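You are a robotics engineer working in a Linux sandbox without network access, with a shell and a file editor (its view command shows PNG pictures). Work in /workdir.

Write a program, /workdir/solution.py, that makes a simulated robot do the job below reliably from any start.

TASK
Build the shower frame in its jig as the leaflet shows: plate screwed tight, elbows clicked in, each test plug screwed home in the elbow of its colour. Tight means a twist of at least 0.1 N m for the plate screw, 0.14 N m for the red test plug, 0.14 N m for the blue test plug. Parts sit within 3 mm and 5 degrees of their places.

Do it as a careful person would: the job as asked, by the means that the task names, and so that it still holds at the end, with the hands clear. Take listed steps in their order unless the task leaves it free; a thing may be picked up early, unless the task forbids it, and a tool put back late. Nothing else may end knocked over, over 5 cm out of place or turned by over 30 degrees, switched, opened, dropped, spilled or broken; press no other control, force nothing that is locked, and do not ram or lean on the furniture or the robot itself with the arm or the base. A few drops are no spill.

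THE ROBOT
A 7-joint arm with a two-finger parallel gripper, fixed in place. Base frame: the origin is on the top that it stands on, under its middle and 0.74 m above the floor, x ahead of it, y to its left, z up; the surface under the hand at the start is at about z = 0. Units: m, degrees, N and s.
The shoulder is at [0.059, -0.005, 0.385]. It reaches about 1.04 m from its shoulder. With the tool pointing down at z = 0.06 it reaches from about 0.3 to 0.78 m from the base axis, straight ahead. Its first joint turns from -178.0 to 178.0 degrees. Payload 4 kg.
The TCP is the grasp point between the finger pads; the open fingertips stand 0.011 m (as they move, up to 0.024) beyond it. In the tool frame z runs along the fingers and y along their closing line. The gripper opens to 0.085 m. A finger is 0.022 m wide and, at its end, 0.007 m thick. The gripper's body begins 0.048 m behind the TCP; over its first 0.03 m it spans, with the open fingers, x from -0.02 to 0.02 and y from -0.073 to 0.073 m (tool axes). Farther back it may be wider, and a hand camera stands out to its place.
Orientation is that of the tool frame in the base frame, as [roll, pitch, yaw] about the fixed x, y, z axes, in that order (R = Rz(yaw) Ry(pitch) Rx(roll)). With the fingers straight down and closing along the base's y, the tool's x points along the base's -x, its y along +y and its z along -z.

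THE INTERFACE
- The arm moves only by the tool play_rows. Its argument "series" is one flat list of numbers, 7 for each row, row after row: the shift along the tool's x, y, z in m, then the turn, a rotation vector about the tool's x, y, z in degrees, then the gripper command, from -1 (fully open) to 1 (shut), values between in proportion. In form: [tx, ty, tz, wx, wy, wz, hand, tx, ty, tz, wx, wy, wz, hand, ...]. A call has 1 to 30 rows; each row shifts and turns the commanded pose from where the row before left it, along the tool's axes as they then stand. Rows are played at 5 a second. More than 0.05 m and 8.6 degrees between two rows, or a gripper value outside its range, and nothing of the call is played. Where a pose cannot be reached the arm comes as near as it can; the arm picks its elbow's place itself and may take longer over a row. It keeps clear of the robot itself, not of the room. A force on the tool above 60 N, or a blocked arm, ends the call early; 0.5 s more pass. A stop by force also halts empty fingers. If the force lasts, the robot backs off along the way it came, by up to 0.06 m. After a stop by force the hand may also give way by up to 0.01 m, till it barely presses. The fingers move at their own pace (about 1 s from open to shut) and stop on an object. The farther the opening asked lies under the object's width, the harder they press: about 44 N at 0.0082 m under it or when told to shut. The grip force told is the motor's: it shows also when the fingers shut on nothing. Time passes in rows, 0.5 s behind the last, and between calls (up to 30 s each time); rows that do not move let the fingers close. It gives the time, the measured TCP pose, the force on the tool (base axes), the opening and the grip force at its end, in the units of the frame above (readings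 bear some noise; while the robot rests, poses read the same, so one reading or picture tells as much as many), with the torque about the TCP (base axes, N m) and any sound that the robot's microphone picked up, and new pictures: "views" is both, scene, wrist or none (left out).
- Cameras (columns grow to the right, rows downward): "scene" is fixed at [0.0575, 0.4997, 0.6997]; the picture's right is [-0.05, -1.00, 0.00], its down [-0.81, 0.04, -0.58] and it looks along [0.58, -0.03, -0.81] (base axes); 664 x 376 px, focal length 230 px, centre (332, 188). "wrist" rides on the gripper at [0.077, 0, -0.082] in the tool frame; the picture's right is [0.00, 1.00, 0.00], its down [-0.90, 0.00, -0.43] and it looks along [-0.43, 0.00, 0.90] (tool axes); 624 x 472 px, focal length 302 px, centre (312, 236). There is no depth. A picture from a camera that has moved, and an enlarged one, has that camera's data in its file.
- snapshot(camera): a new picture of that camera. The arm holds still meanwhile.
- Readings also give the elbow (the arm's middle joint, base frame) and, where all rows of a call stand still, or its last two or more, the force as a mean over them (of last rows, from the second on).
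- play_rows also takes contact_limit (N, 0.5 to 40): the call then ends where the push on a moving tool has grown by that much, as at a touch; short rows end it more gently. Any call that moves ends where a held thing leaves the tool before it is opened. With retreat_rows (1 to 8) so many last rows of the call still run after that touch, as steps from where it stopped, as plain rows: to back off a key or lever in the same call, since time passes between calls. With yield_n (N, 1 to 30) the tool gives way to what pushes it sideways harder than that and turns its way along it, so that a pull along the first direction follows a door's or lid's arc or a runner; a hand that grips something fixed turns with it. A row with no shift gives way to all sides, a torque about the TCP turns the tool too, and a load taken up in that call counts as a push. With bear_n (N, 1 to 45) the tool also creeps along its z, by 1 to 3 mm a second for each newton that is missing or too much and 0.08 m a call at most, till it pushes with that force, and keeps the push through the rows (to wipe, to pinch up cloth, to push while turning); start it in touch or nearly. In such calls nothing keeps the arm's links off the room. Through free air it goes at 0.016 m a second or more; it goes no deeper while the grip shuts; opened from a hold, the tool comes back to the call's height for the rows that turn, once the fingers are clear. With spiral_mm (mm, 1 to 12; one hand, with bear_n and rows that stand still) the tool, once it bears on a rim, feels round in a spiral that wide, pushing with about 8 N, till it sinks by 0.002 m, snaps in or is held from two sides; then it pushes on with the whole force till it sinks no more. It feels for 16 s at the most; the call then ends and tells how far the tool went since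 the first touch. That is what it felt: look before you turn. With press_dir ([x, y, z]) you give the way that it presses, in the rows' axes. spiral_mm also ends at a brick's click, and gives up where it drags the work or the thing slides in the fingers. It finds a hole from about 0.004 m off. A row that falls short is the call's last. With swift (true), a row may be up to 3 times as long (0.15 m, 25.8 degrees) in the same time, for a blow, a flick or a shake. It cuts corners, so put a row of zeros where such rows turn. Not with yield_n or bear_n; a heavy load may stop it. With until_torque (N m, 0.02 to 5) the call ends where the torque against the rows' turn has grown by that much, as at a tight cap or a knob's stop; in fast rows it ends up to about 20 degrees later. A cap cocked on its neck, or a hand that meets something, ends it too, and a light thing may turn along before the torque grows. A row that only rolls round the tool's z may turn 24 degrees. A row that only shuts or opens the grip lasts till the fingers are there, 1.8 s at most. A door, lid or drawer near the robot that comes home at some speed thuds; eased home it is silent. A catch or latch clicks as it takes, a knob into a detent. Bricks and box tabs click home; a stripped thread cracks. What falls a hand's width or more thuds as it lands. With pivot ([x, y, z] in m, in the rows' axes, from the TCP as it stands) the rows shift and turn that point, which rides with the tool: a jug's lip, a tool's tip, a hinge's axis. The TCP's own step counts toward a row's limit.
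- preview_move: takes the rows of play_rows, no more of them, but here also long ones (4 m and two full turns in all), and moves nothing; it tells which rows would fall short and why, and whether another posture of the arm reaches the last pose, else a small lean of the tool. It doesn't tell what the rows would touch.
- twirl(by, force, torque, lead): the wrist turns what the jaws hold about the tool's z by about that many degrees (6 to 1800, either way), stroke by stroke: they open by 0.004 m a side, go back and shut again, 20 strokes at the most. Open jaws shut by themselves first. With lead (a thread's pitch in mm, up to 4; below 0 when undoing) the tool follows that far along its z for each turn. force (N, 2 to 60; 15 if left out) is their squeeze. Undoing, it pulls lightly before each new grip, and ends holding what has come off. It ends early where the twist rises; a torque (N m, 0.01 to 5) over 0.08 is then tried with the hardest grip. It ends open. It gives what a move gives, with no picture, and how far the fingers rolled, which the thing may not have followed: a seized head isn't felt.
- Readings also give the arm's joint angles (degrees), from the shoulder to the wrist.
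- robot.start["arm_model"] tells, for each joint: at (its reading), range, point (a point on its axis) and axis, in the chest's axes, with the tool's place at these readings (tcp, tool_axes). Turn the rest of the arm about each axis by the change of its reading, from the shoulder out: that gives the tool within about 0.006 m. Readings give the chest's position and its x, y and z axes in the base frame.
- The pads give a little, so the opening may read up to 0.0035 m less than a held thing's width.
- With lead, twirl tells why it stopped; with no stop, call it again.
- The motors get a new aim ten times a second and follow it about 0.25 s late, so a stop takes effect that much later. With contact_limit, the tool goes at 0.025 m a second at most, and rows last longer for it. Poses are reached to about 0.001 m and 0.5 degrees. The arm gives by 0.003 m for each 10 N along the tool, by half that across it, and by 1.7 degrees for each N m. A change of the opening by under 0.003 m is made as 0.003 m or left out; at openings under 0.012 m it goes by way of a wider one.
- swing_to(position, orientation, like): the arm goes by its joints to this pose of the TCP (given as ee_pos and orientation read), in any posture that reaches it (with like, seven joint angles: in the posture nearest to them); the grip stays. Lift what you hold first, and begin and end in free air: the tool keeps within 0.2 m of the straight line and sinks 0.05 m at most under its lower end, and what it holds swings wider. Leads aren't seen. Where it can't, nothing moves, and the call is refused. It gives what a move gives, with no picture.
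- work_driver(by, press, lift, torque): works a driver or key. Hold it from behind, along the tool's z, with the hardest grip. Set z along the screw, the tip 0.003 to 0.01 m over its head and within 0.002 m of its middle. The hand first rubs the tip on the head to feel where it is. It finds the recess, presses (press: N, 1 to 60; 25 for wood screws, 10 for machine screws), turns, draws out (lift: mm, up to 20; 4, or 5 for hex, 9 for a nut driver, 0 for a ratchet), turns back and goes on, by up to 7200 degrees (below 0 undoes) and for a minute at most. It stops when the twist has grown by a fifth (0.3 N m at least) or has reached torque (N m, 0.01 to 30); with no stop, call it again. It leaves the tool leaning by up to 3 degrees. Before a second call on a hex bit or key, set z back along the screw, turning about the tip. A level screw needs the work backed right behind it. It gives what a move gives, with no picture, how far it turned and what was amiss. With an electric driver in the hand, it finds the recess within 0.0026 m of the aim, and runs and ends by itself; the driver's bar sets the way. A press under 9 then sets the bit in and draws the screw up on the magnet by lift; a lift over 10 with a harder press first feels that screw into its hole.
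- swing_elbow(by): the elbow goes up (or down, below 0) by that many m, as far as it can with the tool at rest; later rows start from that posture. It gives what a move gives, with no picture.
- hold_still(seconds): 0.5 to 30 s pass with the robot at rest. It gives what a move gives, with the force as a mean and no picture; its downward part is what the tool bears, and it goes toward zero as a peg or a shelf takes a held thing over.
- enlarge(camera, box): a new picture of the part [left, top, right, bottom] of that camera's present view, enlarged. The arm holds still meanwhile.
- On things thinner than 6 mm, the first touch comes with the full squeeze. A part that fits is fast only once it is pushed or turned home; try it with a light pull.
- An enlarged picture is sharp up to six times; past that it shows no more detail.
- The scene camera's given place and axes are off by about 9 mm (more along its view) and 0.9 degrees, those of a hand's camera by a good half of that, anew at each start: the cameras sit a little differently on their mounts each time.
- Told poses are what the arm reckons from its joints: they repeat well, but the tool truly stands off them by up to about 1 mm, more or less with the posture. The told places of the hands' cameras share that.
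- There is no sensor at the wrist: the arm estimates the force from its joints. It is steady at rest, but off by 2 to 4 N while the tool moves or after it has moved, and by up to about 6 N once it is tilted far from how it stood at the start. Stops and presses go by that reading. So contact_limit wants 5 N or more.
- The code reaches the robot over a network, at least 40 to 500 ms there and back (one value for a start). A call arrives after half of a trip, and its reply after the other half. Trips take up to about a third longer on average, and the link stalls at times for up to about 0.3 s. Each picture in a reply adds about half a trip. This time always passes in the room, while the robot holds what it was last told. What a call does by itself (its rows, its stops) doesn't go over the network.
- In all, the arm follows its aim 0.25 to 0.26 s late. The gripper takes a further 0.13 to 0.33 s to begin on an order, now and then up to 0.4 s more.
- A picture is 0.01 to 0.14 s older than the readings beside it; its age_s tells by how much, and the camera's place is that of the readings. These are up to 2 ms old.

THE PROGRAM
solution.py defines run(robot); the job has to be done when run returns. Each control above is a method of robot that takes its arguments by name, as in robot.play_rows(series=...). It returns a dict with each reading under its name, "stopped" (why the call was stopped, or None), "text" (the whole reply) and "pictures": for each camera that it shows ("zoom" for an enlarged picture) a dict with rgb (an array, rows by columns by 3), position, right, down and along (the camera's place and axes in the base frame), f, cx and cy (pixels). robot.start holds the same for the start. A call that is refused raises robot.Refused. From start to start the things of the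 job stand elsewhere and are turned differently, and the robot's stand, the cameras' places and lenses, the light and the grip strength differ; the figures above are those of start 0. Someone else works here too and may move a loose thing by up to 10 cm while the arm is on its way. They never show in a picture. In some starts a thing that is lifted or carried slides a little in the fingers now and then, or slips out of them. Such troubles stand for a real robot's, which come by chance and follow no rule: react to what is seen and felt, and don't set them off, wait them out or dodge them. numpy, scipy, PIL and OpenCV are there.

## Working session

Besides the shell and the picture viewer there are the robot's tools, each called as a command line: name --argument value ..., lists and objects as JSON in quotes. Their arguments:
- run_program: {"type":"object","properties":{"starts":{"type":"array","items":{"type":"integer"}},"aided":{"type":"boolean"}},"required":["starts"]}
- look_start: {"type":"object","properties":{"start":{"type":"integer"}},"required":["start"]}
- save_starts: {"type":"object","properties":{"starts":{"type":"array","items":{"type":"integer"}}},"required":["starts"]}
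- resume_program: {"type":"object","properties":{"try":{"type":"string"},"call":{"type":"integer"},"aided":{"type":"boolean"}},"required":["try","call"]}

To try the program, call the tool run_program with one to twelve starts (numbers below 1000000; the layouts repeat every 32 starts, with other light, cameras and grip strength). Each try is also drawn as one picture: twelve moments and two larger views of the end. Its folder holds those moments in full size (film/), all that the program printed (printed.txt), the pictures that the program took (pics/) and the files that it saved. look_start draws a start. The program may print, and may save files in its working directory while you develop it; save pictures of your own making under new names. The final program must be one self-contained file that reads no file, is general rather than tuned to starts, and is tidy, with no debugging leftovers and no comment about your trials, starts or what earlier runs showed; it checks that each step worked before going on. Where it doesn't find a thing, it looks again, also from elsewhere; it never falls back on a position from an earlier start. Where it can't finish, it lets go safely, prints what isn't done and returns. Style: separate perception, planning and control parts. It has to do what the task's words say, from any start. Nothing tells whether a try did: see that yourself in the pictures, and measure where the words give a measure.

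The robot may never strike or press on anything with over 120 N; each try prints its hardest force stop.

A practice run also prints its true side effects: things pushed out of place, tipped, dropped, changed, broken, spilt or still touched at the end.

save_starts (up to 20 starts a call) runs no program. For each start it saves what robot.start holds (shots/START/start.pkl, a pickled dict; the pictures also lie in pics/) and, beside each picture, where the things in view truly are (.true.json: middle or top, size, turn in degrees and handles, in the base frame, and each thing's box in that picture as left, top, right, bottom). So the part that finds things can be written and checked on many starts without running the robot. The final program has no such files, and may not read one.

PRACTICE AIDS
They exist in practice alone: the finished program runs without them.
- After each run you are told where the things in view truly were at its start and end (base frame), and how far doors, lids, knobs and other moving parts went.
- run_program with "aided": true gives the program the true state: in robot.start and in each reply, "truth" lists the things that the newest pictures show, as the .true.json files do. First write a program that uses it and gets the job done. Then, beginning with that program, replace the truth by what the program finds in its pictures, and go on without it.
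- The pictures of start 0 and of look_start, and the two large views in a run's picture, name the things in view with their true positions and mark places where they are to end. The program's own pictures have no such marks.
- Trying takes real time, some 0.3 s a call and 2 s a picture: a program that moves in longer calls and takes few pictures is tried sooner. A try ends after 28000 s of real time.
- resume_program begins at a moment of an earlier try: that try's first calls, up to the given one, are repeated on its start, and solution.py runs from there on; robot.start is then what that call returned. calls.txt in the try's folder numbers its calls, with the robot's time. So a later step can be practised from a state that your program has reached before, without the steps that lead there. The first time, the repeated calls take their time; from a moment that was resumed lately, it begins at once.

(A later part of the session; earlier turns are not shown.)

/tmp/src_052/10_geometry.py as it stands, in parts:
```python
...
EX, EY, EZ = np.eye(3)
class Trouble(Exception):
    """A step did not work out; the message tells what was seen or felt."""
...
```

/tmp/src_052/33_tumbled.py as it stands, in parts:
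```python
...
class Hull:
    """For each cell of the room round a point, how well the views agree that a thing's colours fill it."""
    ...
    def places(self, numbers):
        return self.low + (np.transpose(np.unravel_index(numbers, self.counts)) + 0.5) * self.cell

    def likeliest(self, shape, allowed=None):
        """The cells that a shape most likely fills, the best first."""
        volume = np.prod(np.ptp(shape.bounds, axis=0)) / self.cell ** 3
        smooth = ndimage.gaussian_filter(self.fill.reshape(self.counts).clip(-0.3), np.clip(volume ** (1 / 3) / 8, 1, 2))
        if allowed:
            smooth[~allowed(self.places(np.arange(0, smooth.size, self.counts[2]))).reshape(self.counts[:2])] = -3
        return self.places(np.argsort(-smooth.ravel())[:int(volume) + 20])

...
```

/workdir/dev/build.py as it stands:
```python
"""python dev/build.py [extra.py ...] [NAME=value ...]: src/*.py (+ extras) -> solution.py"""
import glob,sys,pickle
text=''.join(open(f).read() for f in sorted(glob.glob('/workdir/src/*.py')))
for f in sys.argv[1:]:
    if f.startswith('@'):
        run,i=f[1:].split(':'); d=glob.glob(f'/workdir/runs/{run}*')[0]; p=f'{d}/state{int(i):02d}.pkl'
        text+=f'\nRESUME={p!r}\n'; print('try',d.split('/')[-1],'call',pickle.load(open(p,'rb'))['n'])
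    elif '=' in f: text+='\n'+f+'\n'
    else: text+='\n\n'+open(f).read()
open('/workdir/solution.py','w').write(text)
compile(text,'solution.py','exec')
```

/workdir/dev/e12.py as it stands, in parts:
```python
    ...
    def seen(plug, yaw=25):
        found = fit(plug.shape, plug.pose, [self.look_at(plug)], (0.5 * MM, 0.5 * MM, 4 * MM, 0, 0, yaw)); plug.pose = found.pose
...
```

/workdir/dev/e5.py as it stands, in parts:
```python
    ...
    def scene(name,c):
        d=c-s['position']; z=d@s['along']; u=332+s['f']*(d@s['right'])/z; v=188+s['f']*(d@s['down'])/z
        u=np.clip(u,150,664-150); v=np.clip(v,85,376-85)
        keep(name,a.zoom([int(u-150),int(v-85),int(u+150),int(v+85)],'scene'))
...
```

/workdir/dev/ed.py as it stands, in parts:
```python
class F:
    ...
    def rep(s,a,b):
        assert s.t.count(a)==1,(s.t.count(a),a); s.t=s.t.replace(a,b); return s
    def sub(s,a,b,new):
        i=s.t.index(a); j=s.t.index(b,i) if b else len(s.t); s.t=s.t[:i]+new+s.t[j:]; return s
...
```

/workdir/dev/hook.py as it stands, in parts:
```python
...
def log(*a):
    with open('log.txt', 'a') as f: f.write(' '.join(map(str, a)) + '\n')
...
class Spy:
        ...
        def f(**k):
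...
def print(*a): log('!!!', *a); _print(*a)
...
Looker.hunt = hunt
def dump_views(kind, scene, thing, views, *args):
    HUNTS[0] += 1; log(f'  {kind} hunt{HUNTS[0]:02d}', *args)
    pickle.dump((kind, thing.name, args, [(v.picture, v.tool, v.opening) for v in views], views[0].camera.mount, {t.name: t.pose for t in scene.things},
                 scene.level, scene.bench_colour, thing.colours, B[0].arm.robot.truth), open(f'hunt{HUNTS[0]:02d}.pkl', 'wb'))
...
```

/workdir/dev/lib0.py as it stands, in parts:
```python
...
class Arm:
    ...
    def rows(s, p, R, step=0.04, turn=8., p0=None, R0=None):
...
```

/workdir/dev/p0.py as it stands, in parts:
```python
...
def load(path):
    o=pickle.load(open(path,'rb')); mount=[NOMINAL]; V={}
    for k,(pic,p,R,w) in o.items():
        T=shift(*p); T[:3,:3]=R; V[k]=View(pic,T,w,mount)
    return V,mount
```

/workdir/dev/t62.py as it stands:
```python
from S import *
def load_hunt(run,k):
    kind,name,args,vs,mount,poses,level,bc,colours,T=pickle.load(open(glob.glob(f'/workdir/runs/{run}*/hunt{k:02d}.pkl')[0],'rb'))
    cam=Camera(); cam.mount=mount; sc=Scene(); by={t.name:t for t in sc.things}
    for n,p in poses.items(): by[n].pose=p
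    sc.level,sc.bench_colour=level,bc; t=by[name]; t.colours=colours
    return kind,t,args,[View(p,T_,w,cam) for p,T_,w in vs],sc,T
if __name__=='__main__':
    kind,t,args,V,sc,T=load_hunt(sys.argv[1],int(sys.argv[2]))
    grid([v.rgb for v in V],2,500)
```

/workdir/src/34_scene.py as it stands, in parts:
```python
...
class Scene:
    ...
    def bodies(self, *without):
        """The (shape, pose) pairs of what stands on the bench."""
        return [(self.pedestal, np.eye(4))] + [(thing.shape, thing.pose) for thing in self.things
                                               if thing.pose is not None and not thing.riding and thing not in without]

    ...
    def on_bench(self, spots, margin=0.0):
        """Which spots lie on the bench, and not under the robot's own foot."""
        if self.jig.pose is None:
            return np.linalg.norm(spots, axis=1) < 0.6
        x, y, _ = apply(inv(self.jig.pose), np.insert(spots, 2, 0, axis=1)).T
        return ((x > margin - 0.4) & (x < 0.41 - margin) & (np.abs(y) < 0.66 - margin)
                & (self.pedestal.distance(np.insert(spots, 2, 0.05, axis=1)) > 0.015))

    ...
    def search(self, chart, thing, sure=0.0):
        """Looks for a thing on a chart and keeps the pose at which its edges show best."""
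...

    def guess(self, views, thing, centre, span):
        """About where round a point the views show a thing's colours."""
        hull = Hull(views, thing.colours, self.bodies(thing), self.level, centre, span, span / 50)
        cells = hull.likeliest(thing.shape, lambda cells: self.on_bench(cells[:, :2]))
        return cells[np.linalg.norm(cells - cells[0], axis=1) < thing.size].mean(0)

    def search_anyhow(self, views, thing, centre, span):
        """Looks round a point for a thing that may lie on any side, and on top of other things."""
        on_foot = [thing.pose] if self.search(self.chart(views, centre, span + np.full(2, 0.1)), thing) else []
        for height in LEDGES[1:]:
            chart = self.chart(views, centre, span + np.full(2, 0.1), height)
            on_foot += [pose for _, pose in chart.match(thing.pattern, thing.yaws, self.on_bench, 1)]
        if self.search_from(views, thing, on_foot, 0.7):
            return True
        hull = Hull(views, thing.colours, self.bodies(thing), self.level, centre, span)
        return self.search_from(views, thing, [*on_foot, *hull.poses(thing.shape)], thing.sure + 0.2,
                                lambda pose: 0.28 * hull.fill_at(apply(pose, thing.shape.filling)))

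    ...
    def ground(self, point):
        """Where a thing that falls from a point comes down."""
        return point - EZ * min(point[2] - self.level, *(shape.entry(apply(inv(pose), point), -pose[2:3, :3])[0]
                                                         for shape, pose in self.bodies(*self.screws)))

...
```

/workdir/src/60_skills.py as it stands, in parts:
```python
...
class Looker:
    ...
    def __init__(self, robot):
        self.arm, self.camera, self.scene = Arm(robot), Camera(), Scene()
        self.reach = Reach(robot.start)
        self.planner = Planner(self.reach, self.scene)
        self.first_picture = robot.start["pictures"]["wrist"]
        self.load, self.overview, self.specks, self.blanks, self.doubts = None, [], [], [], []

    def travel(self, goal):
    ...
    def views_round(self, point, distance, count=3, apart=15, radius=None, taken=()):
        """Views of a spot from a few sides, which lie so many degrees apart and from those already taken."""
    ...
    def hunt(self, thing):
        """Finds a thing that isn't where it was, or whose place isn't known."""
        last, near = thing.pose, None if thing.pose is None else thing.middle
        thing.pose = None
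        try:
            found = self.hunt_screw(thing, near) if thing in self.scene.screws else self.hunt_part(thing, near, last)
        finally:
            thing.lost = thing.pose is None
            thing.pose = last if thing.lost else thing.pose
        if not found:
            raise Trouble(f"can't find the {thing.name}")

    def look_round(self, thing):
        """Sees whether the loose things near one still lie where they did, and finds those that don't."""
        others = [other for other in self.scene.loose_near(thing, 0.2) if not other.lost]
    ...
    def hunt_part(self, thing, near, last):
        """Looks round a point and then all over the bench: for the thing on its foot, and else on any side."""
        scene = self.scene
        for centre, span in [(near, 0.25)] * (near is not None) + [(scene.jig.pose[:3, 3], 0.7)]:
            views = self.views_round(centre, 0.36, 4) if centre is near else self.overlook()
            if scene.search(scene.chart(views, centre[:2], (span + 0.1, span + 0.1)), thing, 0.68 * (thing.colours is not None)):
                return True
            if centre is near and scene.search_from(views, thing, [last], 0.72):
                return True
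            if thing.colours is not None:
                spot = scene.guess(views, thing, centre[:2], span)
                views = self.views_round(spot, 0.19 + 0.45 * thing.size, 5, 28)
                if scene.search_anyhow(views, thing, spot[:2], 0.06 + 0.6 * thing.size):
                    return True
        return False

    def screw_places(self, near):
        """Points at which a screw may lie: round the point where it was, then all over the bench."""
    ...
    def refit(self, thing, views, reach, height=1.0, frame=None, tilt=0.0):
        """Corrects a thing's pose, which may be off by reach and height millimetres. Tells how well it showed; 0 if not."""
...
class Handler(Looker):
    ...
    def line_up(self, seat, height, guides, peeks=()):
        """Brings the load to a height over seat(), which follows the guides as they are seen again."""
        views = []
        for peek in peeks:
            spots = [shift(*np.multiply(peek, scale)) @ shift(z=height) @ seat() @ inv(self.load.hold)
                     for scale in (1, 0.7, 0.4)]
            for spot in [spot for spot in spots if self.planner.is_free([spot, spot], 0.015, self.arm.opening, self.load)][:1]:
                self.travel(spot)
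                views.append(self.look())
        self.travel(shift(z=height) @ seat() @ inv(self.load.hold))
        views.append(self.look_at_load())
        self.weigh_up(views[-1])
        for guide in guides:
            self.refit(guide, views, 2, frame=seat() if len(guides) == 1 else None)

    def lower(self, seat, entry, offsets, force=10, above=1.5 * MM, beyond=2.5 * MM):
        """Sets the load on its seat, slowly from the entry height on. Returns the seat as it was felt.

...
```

```bash
cd /workdir/dev && cat > t64.py <<'E'
from t62 import *
import re
cases=pickle.load(open('/tmp/cases.pkl','rb')); seen=set(); good=0; rows=[]
def guess(sc,hull,thing,pen):
    volume = np.prod(np.ptp(thing.shape.bounds, axis=0)) / hull.cell ** 3
    smooth = ndimage.gaussian_filter(hull.fill.reshape(hull.counts).clip(-0.3), np.clip(volume ** (1 / 3) / 8, 1, 2))
    smooth -= pen*np.arange(hull.counts[2])*hull.cell
    smooth[~sc.on_bench(hull.places(np.arange(0, smooth.size, hull.counts[2]))[:,:2]).reshape(hull.counts[:2])] = -3
    cells=hull.places(np.argsort(-smooth.ravel())[:int(volume) + 20])
    return cells[np.linalg.norm(cells - cells[0], axis=1) < thing.size].mean(0)
for r,n,g,found,tr in cases:
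    if 'stand' in n: continue
    T=[np.array(c.split(','),float) for nm,c in re.findall(r' ([a-z ]+) \[(.*?)\]',tr) if n.split()[-2] in nm or 'stud' in n or 'plate' in n]
    for k,s,p in g:
        kind,t,args,V,sc,_=load_hunt(r,k) if 1 else None
        if found is None:
            others=[u.middle for u in sc.things if u.pose is not None and u is not t]
            cand=[c for c in T if min(np.linalg.norm((c-o)[:2]) for o in others)>0.008 or 'stud' not in n]
            if not cand: continue
            true=cand[-1]
        else: true=found
        err=np.linalg.norm((p-true)[:2]); key=(r,n,s,round(true[0],1),round(true[1],1),err>0.06)
        if key in seen: continue
        seen.add(key)
        if err<0.06:
            good+=1
            if good%3: continue
        hull = Hull(V, t.colours, sc.bodies(t), sc.level, args[0], args[1], args[1] / 50)
        e=[np.linalg.norm((guess(sc,hull,t,pen)-true)[:2])*1e3 for pen in (0,1.5,3,5)]
        rows.append(e)
        if max(e)>70: print(r[:3],r[-3:],n,k,s,f'z{true[2]*1e3:.0f} d{np.linalg.norm(true[:2]-args[0])*1e3:.0f}',np.round(e).astype(int),flush=True)
print(len(rows),(np.array(rows)>70).sum(0))
E
OMP_NUM_THREADS=1 timeout 570 python t64.py
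```

```text
034 116 mixer plate 1 0.25 z88 d1 [ 32  39 301 288]
034 116 mixer plate 3 0.7 z88 d63 [489 453 449 451]Traceback (most recent call last):
  File "/workdir/dev/t64.py", line 15, in <module>
    kind,t,args,V,sc,_=load_hunt(r,k) if 1 else None
                       ~~~~~~~~~^^^^^
  File "/workdir/dev/t62.py", line 3, in load_hunt
    kind,name,args,vs,mount,poses,level,bc,colours,T=pickle.load(open(glob.glob(f'/workdir/runs/{run}*/hunt{k:02d}.pkl')[0],'rb'))
                                                                      ~~~~~~~~~~~~~~~~~~~~~~~~~~~~~~~~~~~~~~~~~~~~~~~~~~^^^
IndexError: list index out of range
```

```bash
cd /workdir/dev && python - <<'E'
s=open('t64.py').read()
s=s.replace("        kind,t,args,V,sc,_=load_hunt(r,k) if 1 else None\n","        try: kind,t,args,V,sc,_=load_hunt(r,k)\n        except IndexError: continue\n")
open('t64.py','w').write(s)
E
OMP_NUM_THREADS=1 timeout 570 python t64.py
```

```text
034 116 mixer plate 1 0.25 z88 d1 [ 32  39 301 288]
034 116 mixer plate 3 0.7 z88 d63 [489 453 449 451]
045 150 drilled noggin 7 0.25 z28 d170 [85 81 80 80]
045 150 red test plug 13 0.25 z19 d306 [367 367 367 367]
045 155 red elbow 25 0.25 z22 d370 [265 269 274 279]
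048 157 mixer plate 1 0.25 z87 d1 [ 9  9 31 85]
048 157 red test plug 9 0.25 z19 d467 [506 506 506 505]
048 157 red test plug 11 0.7 z19 d411 [1031 1038 1038 1049]
048 158 mixer plate 19 0.7 z10 d330 [87 83 82 81]
048 158 mixer plate 31 0.7 z12 d329 [72 55 55 55]
048 158 mixer plate 35 0.25 z104 d24 [242 230 229 230]
048 158 mixer plate 37 0.7 z104 d494 [412 419 425 423]
048 159 second stud 1 0.25 z56 d8 [285  12  12  13]
048 159 second stud 3 0.7 z56 d135 [482 480 486 491]
048 159 mixer plate 11 0.7 z39 d282 [434 420 416 417]
048 159 mixer plate 23 0.7 z10 d358 [458 464 452 447]
048 159 mixer plate 29 0.7 z88 d64 [352 349 349 351]
048 163 mixer plate 3 0.25 z88 d6 [63 70 74 78]
048 163 mixer plate 5 0.7 z88 d79 [ 47 398 395 384]
048 163 mixer plate 9 0.7 z88 d79 [390 408 404 409]
048 165 mixer plate 5 0.25 z88 d1 [68 90 96 94]
048 165 mixer plate 7 0.7 z88 d76 [361 366 364 361]
053 182 second stud 1 0.25 z85 d32 [298 298  27  27]
054 182 second stud 1 0.25 z46 d7 [309 310  12  12]
054 182 second stud 3 0.7 z46 d128 [476 473 473  17]
59 [20 20 20 20]
```

```bash
cd /workdir/dev && cat > _e.py <<'E'
from ed import F
with F('src/34_scene.py') as f:
    f.sub('    def guess(self','    def search_anyhow','''    def guess(self, views, thing, centre, span, misses):
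        """About where round a point the views show a thing's colours, away from where it was missed twice."""
        def allowed(cells):
            tries = sum(np.linalg.norm((cells - miss)[:, :2], axis=1) < 0.1 for miss in misses)
            return self.on_bench(cells[:, :2]) & (tries < 2)

        cells = Hull(views, thing.colours, self.bodies(thing), self.level, centre, span, span / 50).likeliest(thing.shape, allowed)
        return cells[np.linalg.norm(cells - cells[0], axis=1) < thing.size].mean(0)

''')
with F('src/33_tumbled.py') as f:
    f.rep('''        if allowed:
''','''        if allowed:
            smooth -= 2 * self.cell * np.arange(self.counts[2])
''')
    f.rep('''"""The cells that a shape most likely fills, the best first."""''','''"""The cells that a shape most likely fills, the best first. Among allowed(cells), low ones are preferred."""''')
with F('src/60_skills.py') as f:
    f.rep('''        self.load, self.overview, self.specks, self.blanks, self.doubts = None, [], [], [], []
''','''        self.load, self.overview = None, []
        self.specks, self.blanks, self.doubts, self.misses = [], [], [], []
''')
    f.rep('''            raise Trouble(f"can't find the {thing.name}")

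''','''            raise Trouble(f"can't find the {thing.name}")
        self.misses = []

''')
    f.sub('''            if thing.colours is not None:
                spot = scene.guess''','''        return False

    def screw_places''','''            spots = [] if thing.colours is None else [scene.guess(views, thing, centre[:2], span, self.misses)]
            if spots and centre is near and np.linalg.norm((spots[0] - near)[:2]) > 0.05:
                spots.append(scene.ground(near + 0.2 * EZ) + 0.02 * EZ)
            for spot in spots:
                with contextlib.suppress(NoWay):
                    views = self.views_round(spot, 0.19 + 0.45 * thing.size, 5, 28)
                    if scene.search_anyhow(views, thing, spot[:2], 0.06 + 0.6 * thing.size):
                        return True
                self.misses.append(spot)
''')
E
python _e.py; sed -i "s/def dump_views(kind, scene, thing, views, \*args):/def dump_views(kind, scene, thing, views, *args):\n    args = args[:2]/" hook.py
./L 054_start189 4 5 | grep -v "swing_to\|p 1 " | cut -c1-200 | sed -n 1,42p
```

```text
=== 4 clip noggin on the studs (call 118,cpu 20)
 round mixer plate s0.87 n333
 fit38 refit clip noggin s0.80 n557 (351.0 333.6 1.0 y-2.73 t0.0) d[-0.11  0.33  0.47][0.   0.   0.01]
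  #125 p 5  t240.1 [325.4,334.6,93.3] [180.0,24.0,177.3] F[-0.6,1.6,2.4] w52.5 g0
 fit39 refit clip noggin s0.08 n445 (351.3 330.6 1.0 y-3.49 t0.0) d[ 0.4  -3.02 -0.07][ 0.    0.   -0.76]
 hunt clip noggin (351.0 333.6 1.0 y-2.73 t0.0)
  #128 p 3  t243.3 [325.6,334.4,120.1] [180.0,24.0,177.3] F[-0.3,0.4,0.5] w85.3 g0
 fit40 merit ? s0.62 n1120 (365.0 414.1 0.5 y-3.20 t0.0) d[0. 0. 0.][0. 0. 0.]
 fit41 merit ? s0.23 n1158 (343.8 415.3 0.5 y-3.21 t0.0) d[ 0. -0.  0.][0. 0. 0.]
 fit42 merit ? s0.21 n1133 (386.0 412.9 0.5 y-3.21 t0.0) d[0. 0. 0.][0. 0. 0.]
  truth drilled noggin [0.357,0.116,0.062] 90.0 t0; clip noggin [0.365,0.414,0.029] -3.0 t0;
 found (365.0 414.1 0.5 y-3.20 t0.0) middle [365.02 414.07  29.05]
 fit44 refit clip noggin s0.87 n508 (364.8 414.5 0.5 y-3.24 t0.0) d[-0.28  0.37 -0.09][ 0.    0.   -0.04]
  #141 p 5  t274.1 [370.2,414.4,89.9] [-180.0,24.2,-3.3] F[-2.4,0.9,1.2] w65.1 g0
 fit45 refit clip noggin s0.86 n391 (365.1 414.1 0.2 y-3.21 t0.0) d[ 0.37 -0.33 -0.28][0.   0.   0.03]
  #143 p 4  t275.8 [370.2,414.4,90.1] [-180.0,24.2,-3.3] F[-2.3,1.0,1.1] w65.1 g0
  #144 p 14 {cl9} t279.2 [369.6,413.0,29.7] [179.8,23.8,-3.4] F[-2.2,2.5,0.5] w65.1 g0
  #146 p 5  t283.0 [369.8,413.1,41.7] [179.8,23.7,-3.4] F[-0.3,1.9,-1.2] w44.7 g41
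 fit46 weigh clip noggin s0.80 n272 d[-0.29 -0.34 -0.17][-0.02 -0.02 -0.02]
  #148 p 7  t285.8 [369.7,412.9,186.5] [179.8,23.7,-3.4] F[-1.0,1.5,-0.1] w44.7 g41
  #150 p 5  t291.9 [236.2,84.6,133.2] [179.9,23.6,90.0] F[-0.3,0.1,-2.1] w44.7 g41
  #155 p 5  t297.5 [236.6,120.9,121.3] [179.8,23.9,89.8] F[-1.4,1.3,-3.9] w44.7 g41
 fit47 weigh clip noggin s0.84 n272 d[ 0.01 -0.04  0.05][-0.03  0.03  0.01]
 fit48 refit first stud s0.81 n88 (296.2 -19.3 15.3 y0.12 t0.0) d[-0.18 -0.25  0.04][0.   0.   0.09]
 fit49 refit second stud s0.89 n44 (298.4 251.0 15.2 y-179.95 t0.0) d[-1.81 -0.44  0.02][0.   0.   0.04]
  #157 p 5  t299.5 [237.1,120.4,111.1] [179.7,23.6,89.3] F[-0.8,1.8,-2.0] w44.7 g40
  #158 p 21 {cl10} t303.6 [237.2,120.1,85.1] [179.5,23.4,89.3] F[-0.8,2.5,-2.8] w44.7 g40 stopped in row 17: contact
  #159 p 7  t305.6 [237.5,121.5,111.0] [179.7,23.8,89.4] F[-2.7,2.1,-1.0] w44.7 g40
  #160 p 21 {cl10} t309.8 [237.4,120.4,84.4] [179.8,23.7,89.3] F[-3.1,1.6,0.1] w44.7 g40 stopped in row 17: contact
  #161 p 7  t311.8 [237.4,120.2,111.3] [179.9,23.6,89.4] F[-1.8,1.6,-4.6] w44.7 g41
  #162 p 21 {cl10} t315.7 [237.3,120.2,84.9] [179.9,23.7,89.4] F[-2.7,0.6,-1.6] w44.7 g40 stopped in row 16: contact
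  #163 p 7  t317.8 [237.3,120.4,110.7] [179.9,23.6,89.4] F[-0.4,0.8,-3.8] w44.7 g40
  #164 p 21 {cl10} t321.8 [237.3,120.2,84.7] [179.9,23.7,89.4] F[-1.8,2.0,-1.6] w44.7 g41 stopped in row 17: contact
  #165 p 7  t323.9 [237.5,122.4,110.8] [179.9,23.6,89.4] F[-0.9,0.5,-3.1] w44.7 g40
  #166 p 21 {cl10} t327.9 [237.3,120.6,84.5] [180.0,23.6,89.3] F[-1.2,-1.2,-2.7] w44.7 g40 stopped in row 17: contact
  #167 p 7  t330.0 [237.0,120.5,111.2] [179.9,23.6,89.4] F[-0.4,2.1,-2.1] w44.7 g40
  #168 p 21 {cl10} t334.2 [236.2,120.2,84.0] [179.9,23.9,89.6] F[-2.6,1.3,-1.1] w44.7 g41 stopped in row 18: contact
  #169 p 7  t336.2 [235.9,119.7,110.8] [179.9,23.9,89.6] F[-2.4,2.5,-1.7] w44.7 g41
  #170 p 21 {cl10} t340.4 [236.1,119.6,84.1] [179.9,23.9,89.6] F[-1.5,1.3,-2.4] w44.7 g40 stopped in row 18: contact
  #171 p 7  t342.5 [237.8,119.4,110.3] [179.9,23.9,89.2] F[-2.0,1.4,-3.6] w44.7 g40
  #172 p 21 {cl10} t346.4 [237.3,119.3,85.4] [179.8,24.1,89.2] F[-1.4,1.5,-2.6] w44.7 g41 stopped in row 16: contact
  #173 p 7  t348.4 [236.6,122.3,110.5] [179.6,23.6,89.1] F[-1.0,1.5,-2.7] w44.7 g40
```

```bash
cd /workdir/dev && ./L 054_start172 2 3 | grep -v "swing_to\|p 1 " | cut -c1-200 | sed -n 1,42p; cat ../src/50_control.py
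```

```text
=== 2 left stud in the jig (call 57,cpu 14)
 round drilled noggin s0.89 n385
 fit16 refit second stud s0.76 n322 (274.6 544.2 0.1 y6.21 t0.0) d[-0.01 -0.06 -0.17][ 0.    0.   -0.01]
  #65 p 5  t138.8 [274.8,544.5,94.4] [179.9,0.1,6.1] F[0.9,0.9,0.7] w58.3 g0
 fit17 refit second stud s0.84 n291 (274.8 544.2 -0.1 y6.22 t0.0) d[ 0.27 -0.08 -0.16][0. 0. 0.]
  #67 p 4  t141.0 [274.8,544.5,94.5] [179.9,0.1,6.1] F[1.0,1.1,0.9] w58.3 g0
  #68 p 9 {cl9} t143.7 [274.6,544.1,59.9] [179.9,0.1,6.1] F[-0.5,-0.8,0.8] w58.3 g0
  #70 p 5  t147.4 [274.8,544.2,71.8] [179.9,0.1,6.1] F[-0.7,0.3,-1.5] w38.0 g55
 fit18 weigh second stud s0.76 n206 d[-0.2  -0.08  0.12][-0.04 -0.04 -0.02]
  #72 p 5  t150.0 [274.4,544.3,146.0] [-180.0,0.0,6.1] F[-0.3,-0.7,-2.2] w38.0 g55
  #74 p 5  t155.8 [295.4,135.3,129.6] [179.7,0.1,-0.1] F[-0.1,0.1,-2.4] w38.0 g55
  #76 p 3  t157.9 [294.9,135.2,145.4] [179.7,0.1,-0.1] F[0.3,-0.5,-1.2] w38.0 g55
  #78 p 6  t161.6 [295.4,200.4,115.0] [-180.0,0.2,-0.2] F[0.5,-0.7,-2.4] w38.0 g55
 fit19 weigh second stud s0.75 n206 d[-0.08 -0.06  0.  ][-0.04  0.06 -0.  ]
 fit20 refit jig s0.73 n321 (295.3 65.0 -0.5 y-0.03 t0.0) d[-0.17 -0.16 -0.24][ 0.  0. -0.]
  #80 p 6  t164.3 [295.5,199.9,96.6] [-180.0,0.2,-0.2] F[-0.3,-1.1,-1.9] w38.0 g55
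  #81 p 15 {cl10} t167.6 [295.9,200.5,81.6] [-180.0,0.2,-0.2] F[1.1,-0.9,-0.4] w38.0 g55 stopped in row 12: contact
  #82 p 5  t169.5 [296.9,200.1,96.7] [-179.9,-0.2,-0.2] F[-0.1,-0.2,-3.0] w38.0 g55
  #83 p 15 {cl10} t172.1 [293.8,200.1,88.5] [179.8,-0.3,0.1] F[-0.7,-1.3,-2.1] w38.0 g55 stopped in row 9: contact
  #84 p 5  t173.9 [291.2,199.5,96.1] [179.9,-0.7,0.0] F[2.4,-0.2,-2.2] w38.0 g54
  #85 p 4  t175.6 [292.5,200.2,96.5] [179.8,-0.3,0.1] F[-0.4,-1.6,-1.7] w38.0 g54
  #86 p 4  t177.3 [292.6,200.2,96.5] [179.8,-0.3,0.1] F[-0.5,-1.6,-1.7] w38.0 g55
  #87 p 15 {cl10} t180.6 [294.7,200.0,81.7] [180.0,0.2,0.0] F[4.2,0.0,-1.0] w38.0 g55 stopped in row 13: contact
  #88 p 5  t182.5 [295.0,199.7,96.4] [180.0,0.2,0.1] F[0.5,0.4,-2.6] w38.0 g55
  #89 p 15 {cl10} t185.8 [295.0,199.9,81.1] [180.0,0.3,0.1] F[0.3,-0.5,0.5] w38.0 g55 stopped in row 12: contact
  #90 p 5  t187.7 [295.4,201.8,96.3] [180.0,0.2,0.1] F[-0.5,-1.6,-2.4] w38.0 g54
  #91 p 15 {cl10} t191.1 [295.4,200.9,81.4] [180.0,0.2,0.0] F[0.3,-1.9,0.1] w38.0 g55 stopped in row 12: contact
  #92 p 5  t192.9 [293.8,199.5,96.3] [180.0,0.2,0.1] F[0.3,0.3,-2.3] w38.0 g55
  #93 p 15 {cl10} t196.3 [294.8,200.0,81.3] [180.0,0.1,0.0] F[1.5,-0.7,-1.5] w38.0 g55 stopped in row 12: contact
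  #94 p 5  t198.1 [295.5,198.3,96.4] [180.0,0.2,0.0] F[0.5,-0.9,-2.6] w38.0 g55
  #95 p 15 {cl10} t201.5 [295.5,199.5,81.3] [-179.9,0.2,-0.4] F[0.1,0.1,-1.0] w38.0 g55 stopped in row 13: contact
  #96 p 5  t203.4 [295.1,200.2,96.7] [-180.0,0.2,-0.4] F[0.5,-1.4,-3.2] w38.0 g55
  #97 p 15 {cl10} t206.7 [295.6,200.4,81.1] [-180.0,0.2,-0.4] F[0.7,-1.0,-2.1] w38.0 g55 stopped in row 12: contact
!!! left stud in the jig: the second stud stays 7 mm over its seat
  #98 p 5  t209.6 [295.8,200.4,145.8] [-179.9,0.1,-0.4] F[0.4,-1.0,-2.1] w38.0 g55
  #100 p 7  t215.5 [349.0,501.0,80.1] [180.0,0.2,0.0] F[1.1,-1.5,-1.9] w38.0 g55
  #101 p 10 {cl7} t218.1 [349.2,501.2,66.0] [180.0,0.2,0.0] F[1.9,-0.4,-1.6] w38.0 g55 stopped in row 9: contact
  #103 p 6  t221.4 [349.2,501.3,116.4] [180.0,0.2,0.0] F[1.4,-0.5,0.8] w48.4 g0
 hunt second stud (349.1 501.2 6.0 y0.09 t0.1)
  truth housed stud [0.349,0.501,0.032] 0.0 t0; housed stud [0.296,-0.069,0.047] 0.0 t0;
 found (349.3 501.5 0.3 y-0.00 t0.0) middle [349.28 501.48  31.78]
  #113 p 5  t251.1 [343.0,525.2,269.0] [179.9,0.2,120.0] F[0.5,0.0,0.3] w85.1 g0


# =============================================================================
# Control: the arm, the fingers and the hand's camera
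# =============================================================================

class Arm:
    """Turns poses into rows and keeps the newest readings."""

    def __init__(self, robot):
        self.robot = robot
        self.order, self.heard = -1.0, []
        self._note(robot.start)
        self.aim = self.pose

    def follow(self, poses, rest=0, wary=True, **options):
        """Plays a row for each pose and then still rows. Tells whether the arm got through."""
        poses = list(poses)
        poses += (poses[-1:] or [self.aim]) * rest
        for first in range(0, len(poses), 30):
            series, chain = [], [self.aim]
            for pose in poses[first:first + 30]:
                step = inv(self.aim) @ pose
                along, about = step[:3, 3].round(4), np.degrees(rotvec(step)).round(2)
                self.aim = self.aim @ twist([*along, *np.radians(about)])
                series += [*along, *about, self.order]
                chain.append(self.aim)
            self._note(self.robot.play_rows(series=[float(v) for v in series], **options))
            if wary and "leant on" in self.reply["text"]:
                self.aim = nearest_on(chain, self.pose)
                passed = np.argmin([np.dot(gap(pose, self.aim), (1, MM)) for pose in chain])
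                self.follow(paced([self.aim, *chain[passed::-1]], 0.03), wary=False)
                raise Trouble("the arm touched something and has backed off")
            distance, angle = gap(self.aim, self.pose)
            if self.stopped or distance > 8 * MM or angle > 3:
                self.aim = self.pose if "measured one" in (self.stopped or "") else nearest_on(chain, self.pose)
                return False
        return True

    def move(self, goal, step=0.04, rest=0, **options):
        """Goes to a pose in a straight line."""
        return self.follow(paced([self.aim, goal], step), rest, **options)

    def swing(self, goal, joints):
        """Goes to a pose by the joints, into the posture nearest to the given one. Tells whether it got there."""
        angles = Rotation.from_matrix(goal[:3, :3]).as_euler("xyz", degrees=True)
        self.call("swing_to", position=goal[:3, 3].tolist(), orientation=angles.tolist(), like=joints.tolist())
        if self.stopped or gap(goal, self.pose)[0] > 8 * MM:
            return False
        self.aim = goal
        return True

    def roll(self, degrees, rate=22.5, rest=0, **options):
        """Turns the hand about its fingers, clockwise as seen from behind, by rate degrees a row at most."""
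        count = max(1, int(np.ceil(abs(degrees) / rate)))
        return self.follow([self.aim @ turn(EZ, degrees * (i + 1) / count) for i in range(count)], rest, **options)

    def bear(self, force):
        """Pushes along the fingers with a force for a moment."""
        self.call("play_rows", series=[0, 0, 0, 0, 0, 0, self.order] * 7, bear_n=force)

    def trust_readings(self):
        """At rest in free air, draws the reckoned aim towards the pose that is read."""
        share = np.clip(gap(self.aim, self.pose)[0] / (1.5 * MM), 0.25, 0.9)
        position = blend(self.aim, self.pose, share)[:3, 3]
        self.aim = blend(self.aim, self.pose, 0.3)
        self.aim[:3, 3] = position

    def settle(self, goal):
        """Goes to a pose in free air, a second time if it lands beside it."""
        for _ in range(3):
            self.move(goal, 0.008, rest=1)
            self.trust_readings()
            if np.hypot(*(goal - self.pose)[:2, 3]) < 0.7 * MM:
                return

    def grip(self, opening):
        order = float(np.clip(1 - 2 * opening / FULL_OPENING, -1, 1))
        if order != self.order or abs(opening - self.opening) > 2 * MM:
            self.order = order
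            self.follow([], rest=1)

    def call(self, control, **arguments):
        """Uses a control that moves the arm by itself."""
        self._note(getattr(self.robot, control)(**arguments))
        self.aim = self.pose

    def picture(self, box=None):
        reply = self.robot.snapshot(camera="wrist") if box is None else self.robot.enlarge(camera="wrist", box=box)
        self._listen(reply)
        return reply["pictures"]["wrist" if box is None else "zoom"]

    def _listen(self, reply):
        self.heard += re.findall("[a-z]+", str(reply.get("heard", "")))

    def _note(self, reply):
        self.reply = reply
        self.pose = shift(*reply["ee_pos"])
        self.pose[:3, :3] = Rotation.from_euler("xyz", reply["orientation"], degrees=True).as_matrix()
        self.opening, self.joints = reply["gripper_width"], np.array(reply["joint angles"], float)
        self.force = np.array(reply.get("mean force", reply["force"]))
        self.stopped = reply.get("stopped")
        self._listen(reply)


def nearest_on(chain, pose):
    """Where on a chain of commanded poses the arm has stopped, or its own pose if that is far off."""
    options = [blend(a, b, share) for a, b in zip(chain, chain[1:]) for share in np.linspace(0, 1, 9)]
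    best = min(options, key=lambda option: np.dot(gap(option, pose), (1, MM)))
    return best if np.dot(gap(best, pose), (1, MM)) < 5 * MM else pose
```

```bash
cd /workdir/dev && grep "^  #\(81\|89\|97\) " ../runs/054_start172/log.txt | cut -c1-420; ./L 054_start172 c113 3 x | grep "fit\|cl10" | cut -c1-260; grep -A1 "=== 2 " -B2 ../runs/054_start172/log.txt | cut -c1-900 | head -3
```

```text
  #81 play_rows 15 {'contact_limit': 10} t167.6 [295.9, 200.5, 81.6] [-180.0, 0.2, -0.2] F[1.1, -0.9, -0.4] T[0.12, 0.19, -0.03] w38.0 g55 q[40, 41, 0, 133, -4, 7, -37] ez0.70 stopped in row 12: the force on the tool changed by as much as was asked; the commanded pose now lies on the row's line, as far along as the tool got
  #89 play_rows 15 {'contact_limit': 10} t185.8 [295.0, 199.9, 81.1] [180.0, 0.3, 0.1] F[0.3, -0.5, 0.5] T[0.02, -0.12, -0.11] w38.0 g55 q[40, 41, 0, 133, -4, 6, -36] ez0.70 stopped in row 12: the force on the tool changed by as much as was asked; the commanded pose now lies on the row's line, as far along as the tool got
  #97 play_rows 15 {'contact_limit': 10} t206.7 [295.6, 200.4, 81.1] [-180.0, 0.2, -0.4] F[0.7, -1.0, -2.1] T[0.08, 0.14, 0.02] w38.0 g55 q[40, 41, 1, 133, -5, 6, -36] ez0.70 stopped in row 12: the force on the tool changed by as much as was asked; the commanded pose now lies on the row's line, as far along as the tool got
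 fit23 refit second stud s0.76 n322 (349.5 501.4 -0.1 y-0.06 t0.0) d[ 0.18 -0.08 -0.37][ 0.    0.   -0.06]
 fit24 refit second stud s0.84 n291 (349.4 501.3 0.1 y0.05 t0.0) d[-0.07 -0.07  0.23][0.   0.   0.11]
 fit25 weigh second stud s0.77 n208 d[ 0.06 -0.19  0.09][-0.07 -0.1  -0.09]
 fit26 weigh second stud s0.77 n208 d[-0.08 -0.04 -0.  ][-0.02  0.04  0.  ]
 fit27 refit jig s0.71 n322 (295.3 65.2 -0.5 y0.01 t0.0) d[ 0.02  0.15 -0.05][0.   0.   0.03]
  #135 p 15 {cl10} t294.6 [295.9,200.4,75.8] [-180.0,0.1,0.0] F[0.0,-0.7,-1.3] T[0.13,0.0,0.03] w38.0 g55 q[40,42,0,133,-2,6,-38] ez0.70 stopped in row 15: contact
 fit28 refit second stud s0.74 n745 (296.5 200.8 16.0 y0.00 t0.1) d[1.2  0.59 1.55][-0.12  0.02 -0.01]
 fit14 refit first stud s0.78 n827 (296.9 -68.7 15.8 y-0.05 t0.5) d[1.48 1.1  1.  ][ 0.5  -0.23 -0.03]
  truth housed stud [0.275, 0.544, 0.032] 6.0 t0; housed stud [0.296, -0.069, 0.047] 0.0 t0; drilled noggin [0.342, 0.411, 0.016] -3.0 t0; clip noggin [0.331, 0.31, 0.029] 0.0 t0; mixer plate [0.48, 0.156, 0.01] -96.0 t0; red elbow tail [0.258, -0.303, 0.02] -88.0 t0; red test plug [0.439, -0.414, 0.019] 108.0 t0; blue elbow tail [0.269, -0.245, 0.02] -90.0 t0; blue test plug [0.477, -0.267, 0.019] 73.0 t0; leaflet [0.634, 0.065, 0.133] -90.0 t0; orange screwdriver [0.281, -0.426, 0.015] 1.0 t0;
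=== 2 left stud in the jig (call 57, cpu 14)
```

```bash
cd /workdir/dev && cat > t65.py <<'E'
import glob,re,numpy as np
np.set_printoptions(suppress=True,precision=2)
R=[]
for f in sorted(glob.glob('/workdir/runs/0[345]*/log.txt')):
    if int(f[14:17])<38: continue
    L=open(f).read()
    for step in (3,4):
        m=re.search(rf'=== {step} .*?(?====|\Z)',L,re.S)
        if not m: continue
        for s,n,d,r in re.findall(r'refit \w+ stud s(\S+) n(\d+) .*? d\[(.*?)\]\[(.*?)\]',m[0].split('!!!')[0]):
            R.append((int(n),*map(float,d.split()),float(r.split()[2])))
R=np.array(R)
for lo,hi in ((31,50),(50,70),(70,100),(100,150),(150,250),(250,2000)):
    A=R[(R[:,0]>=lo)&(R[:,0]<hi)]
    if len(A): print(lo,hi,len(A),'rms',np.sqrt((A[:,1:]**2).mean(0)),'max',np.abs(A[:,1:]).max(0))
E
python t65.py; grep -n "misses" ../src/*.py | cut -c1-150
```

```text
31 50 8 rms [0.97 0.38 0.34 0.13] max [1.81 0.62 0.66 0.26]
50 70 8 rms [0.47 0.22 0.27 0.19] max [0.81 0.39 0.7  0.42]
70 100 46 rms [0.4  0.37 0.36 0.19] max [0.97 1.12 0.92 0.72]
100 150 25 rms [0.36 0.32 0.26 0.12] max [0.78 0.83 0.51 0.26]
150 250 89 rms [0.32 0.4  0.45 0.11] max [0.82 1.4  1.15 0.63]
250 2000 58 rms [0.35 0.41 0.44 0.14] max [0.95 1.27 1.08 0.46]
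../src/34_scene.py:106:    def guess(self, views, thing, centre, span, misses):
../src/34_scene.py:109:            tries = sum(np.linalg.norm((cells - miss)[:, :2], axis=1) < 0.1 for miss in misses)
../src/60_skills.py:21:        self.specks, self.blanks, self.doubts, self.misses = [], [], [], []
../src/60_skills.py:140:        self.misses = []
../src/60_skills.py:161:            spots = [] if thing.colours is None else [scene.guess(views, thing, centre[:2], span, self.misses)]
../src/60_skills.py:169:                self.misses.append(spot)
```

```bash
cd /workdir/dev && cat > _e.py <<'E'
from ed import F
with F('src/60_skills.py') as f:
    f.rep('''        for guide in guides:
            self.refit(guide, views, 2, frame=seat() if len(guides) == 1 else None)
''','''        for guide in guides:
            known = guide.pose
            if self.refit(guide, views, 2, frame=seat() if len(guides) == 1 else None) < 0.3:
                guide.pose = known
''')
E
python _e.py; cd ..; grep -h -A1 "weigh mixer\|weigh .* screw" runs/049*/log.txt | grep -o "refit \(screw stand\|drilled noggin\) s[0-9.]* n[0-9]*" | sort | uniq | awk '{print $3,$4,$5}' | tr '\n' ';' | cut -c1-600; python dev/build.py dev/hook.py
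```

```text
noggin s0.75 n209;noggin s0.77 n199;noggin s0.80 n204;noggin s0.81 n216;noggin s0.84 n293;noggin s0.89 n204;noggin s0.89 n300;noggin s0.95 n79;noggin s0.96 n180;noggin s0.96 n83;stand s0.69 n64;stand s0.70 n120;stand s0.71 n64;stand s0.72 n100;stand s0.73 n64;stand s0.74 n60;stand s0.74 n64;stand s0.76 n63;stand s0.77 n64;stand s0.78 n57;stand s0.78 n62;stand s0.79 n105;stand s0.79 n62;stand s0.79 n63;stand s0.79 n64;stand s0.80 n61;stand s0.81 n63;stand s0.82 n63;stand s0.86 n63;
```

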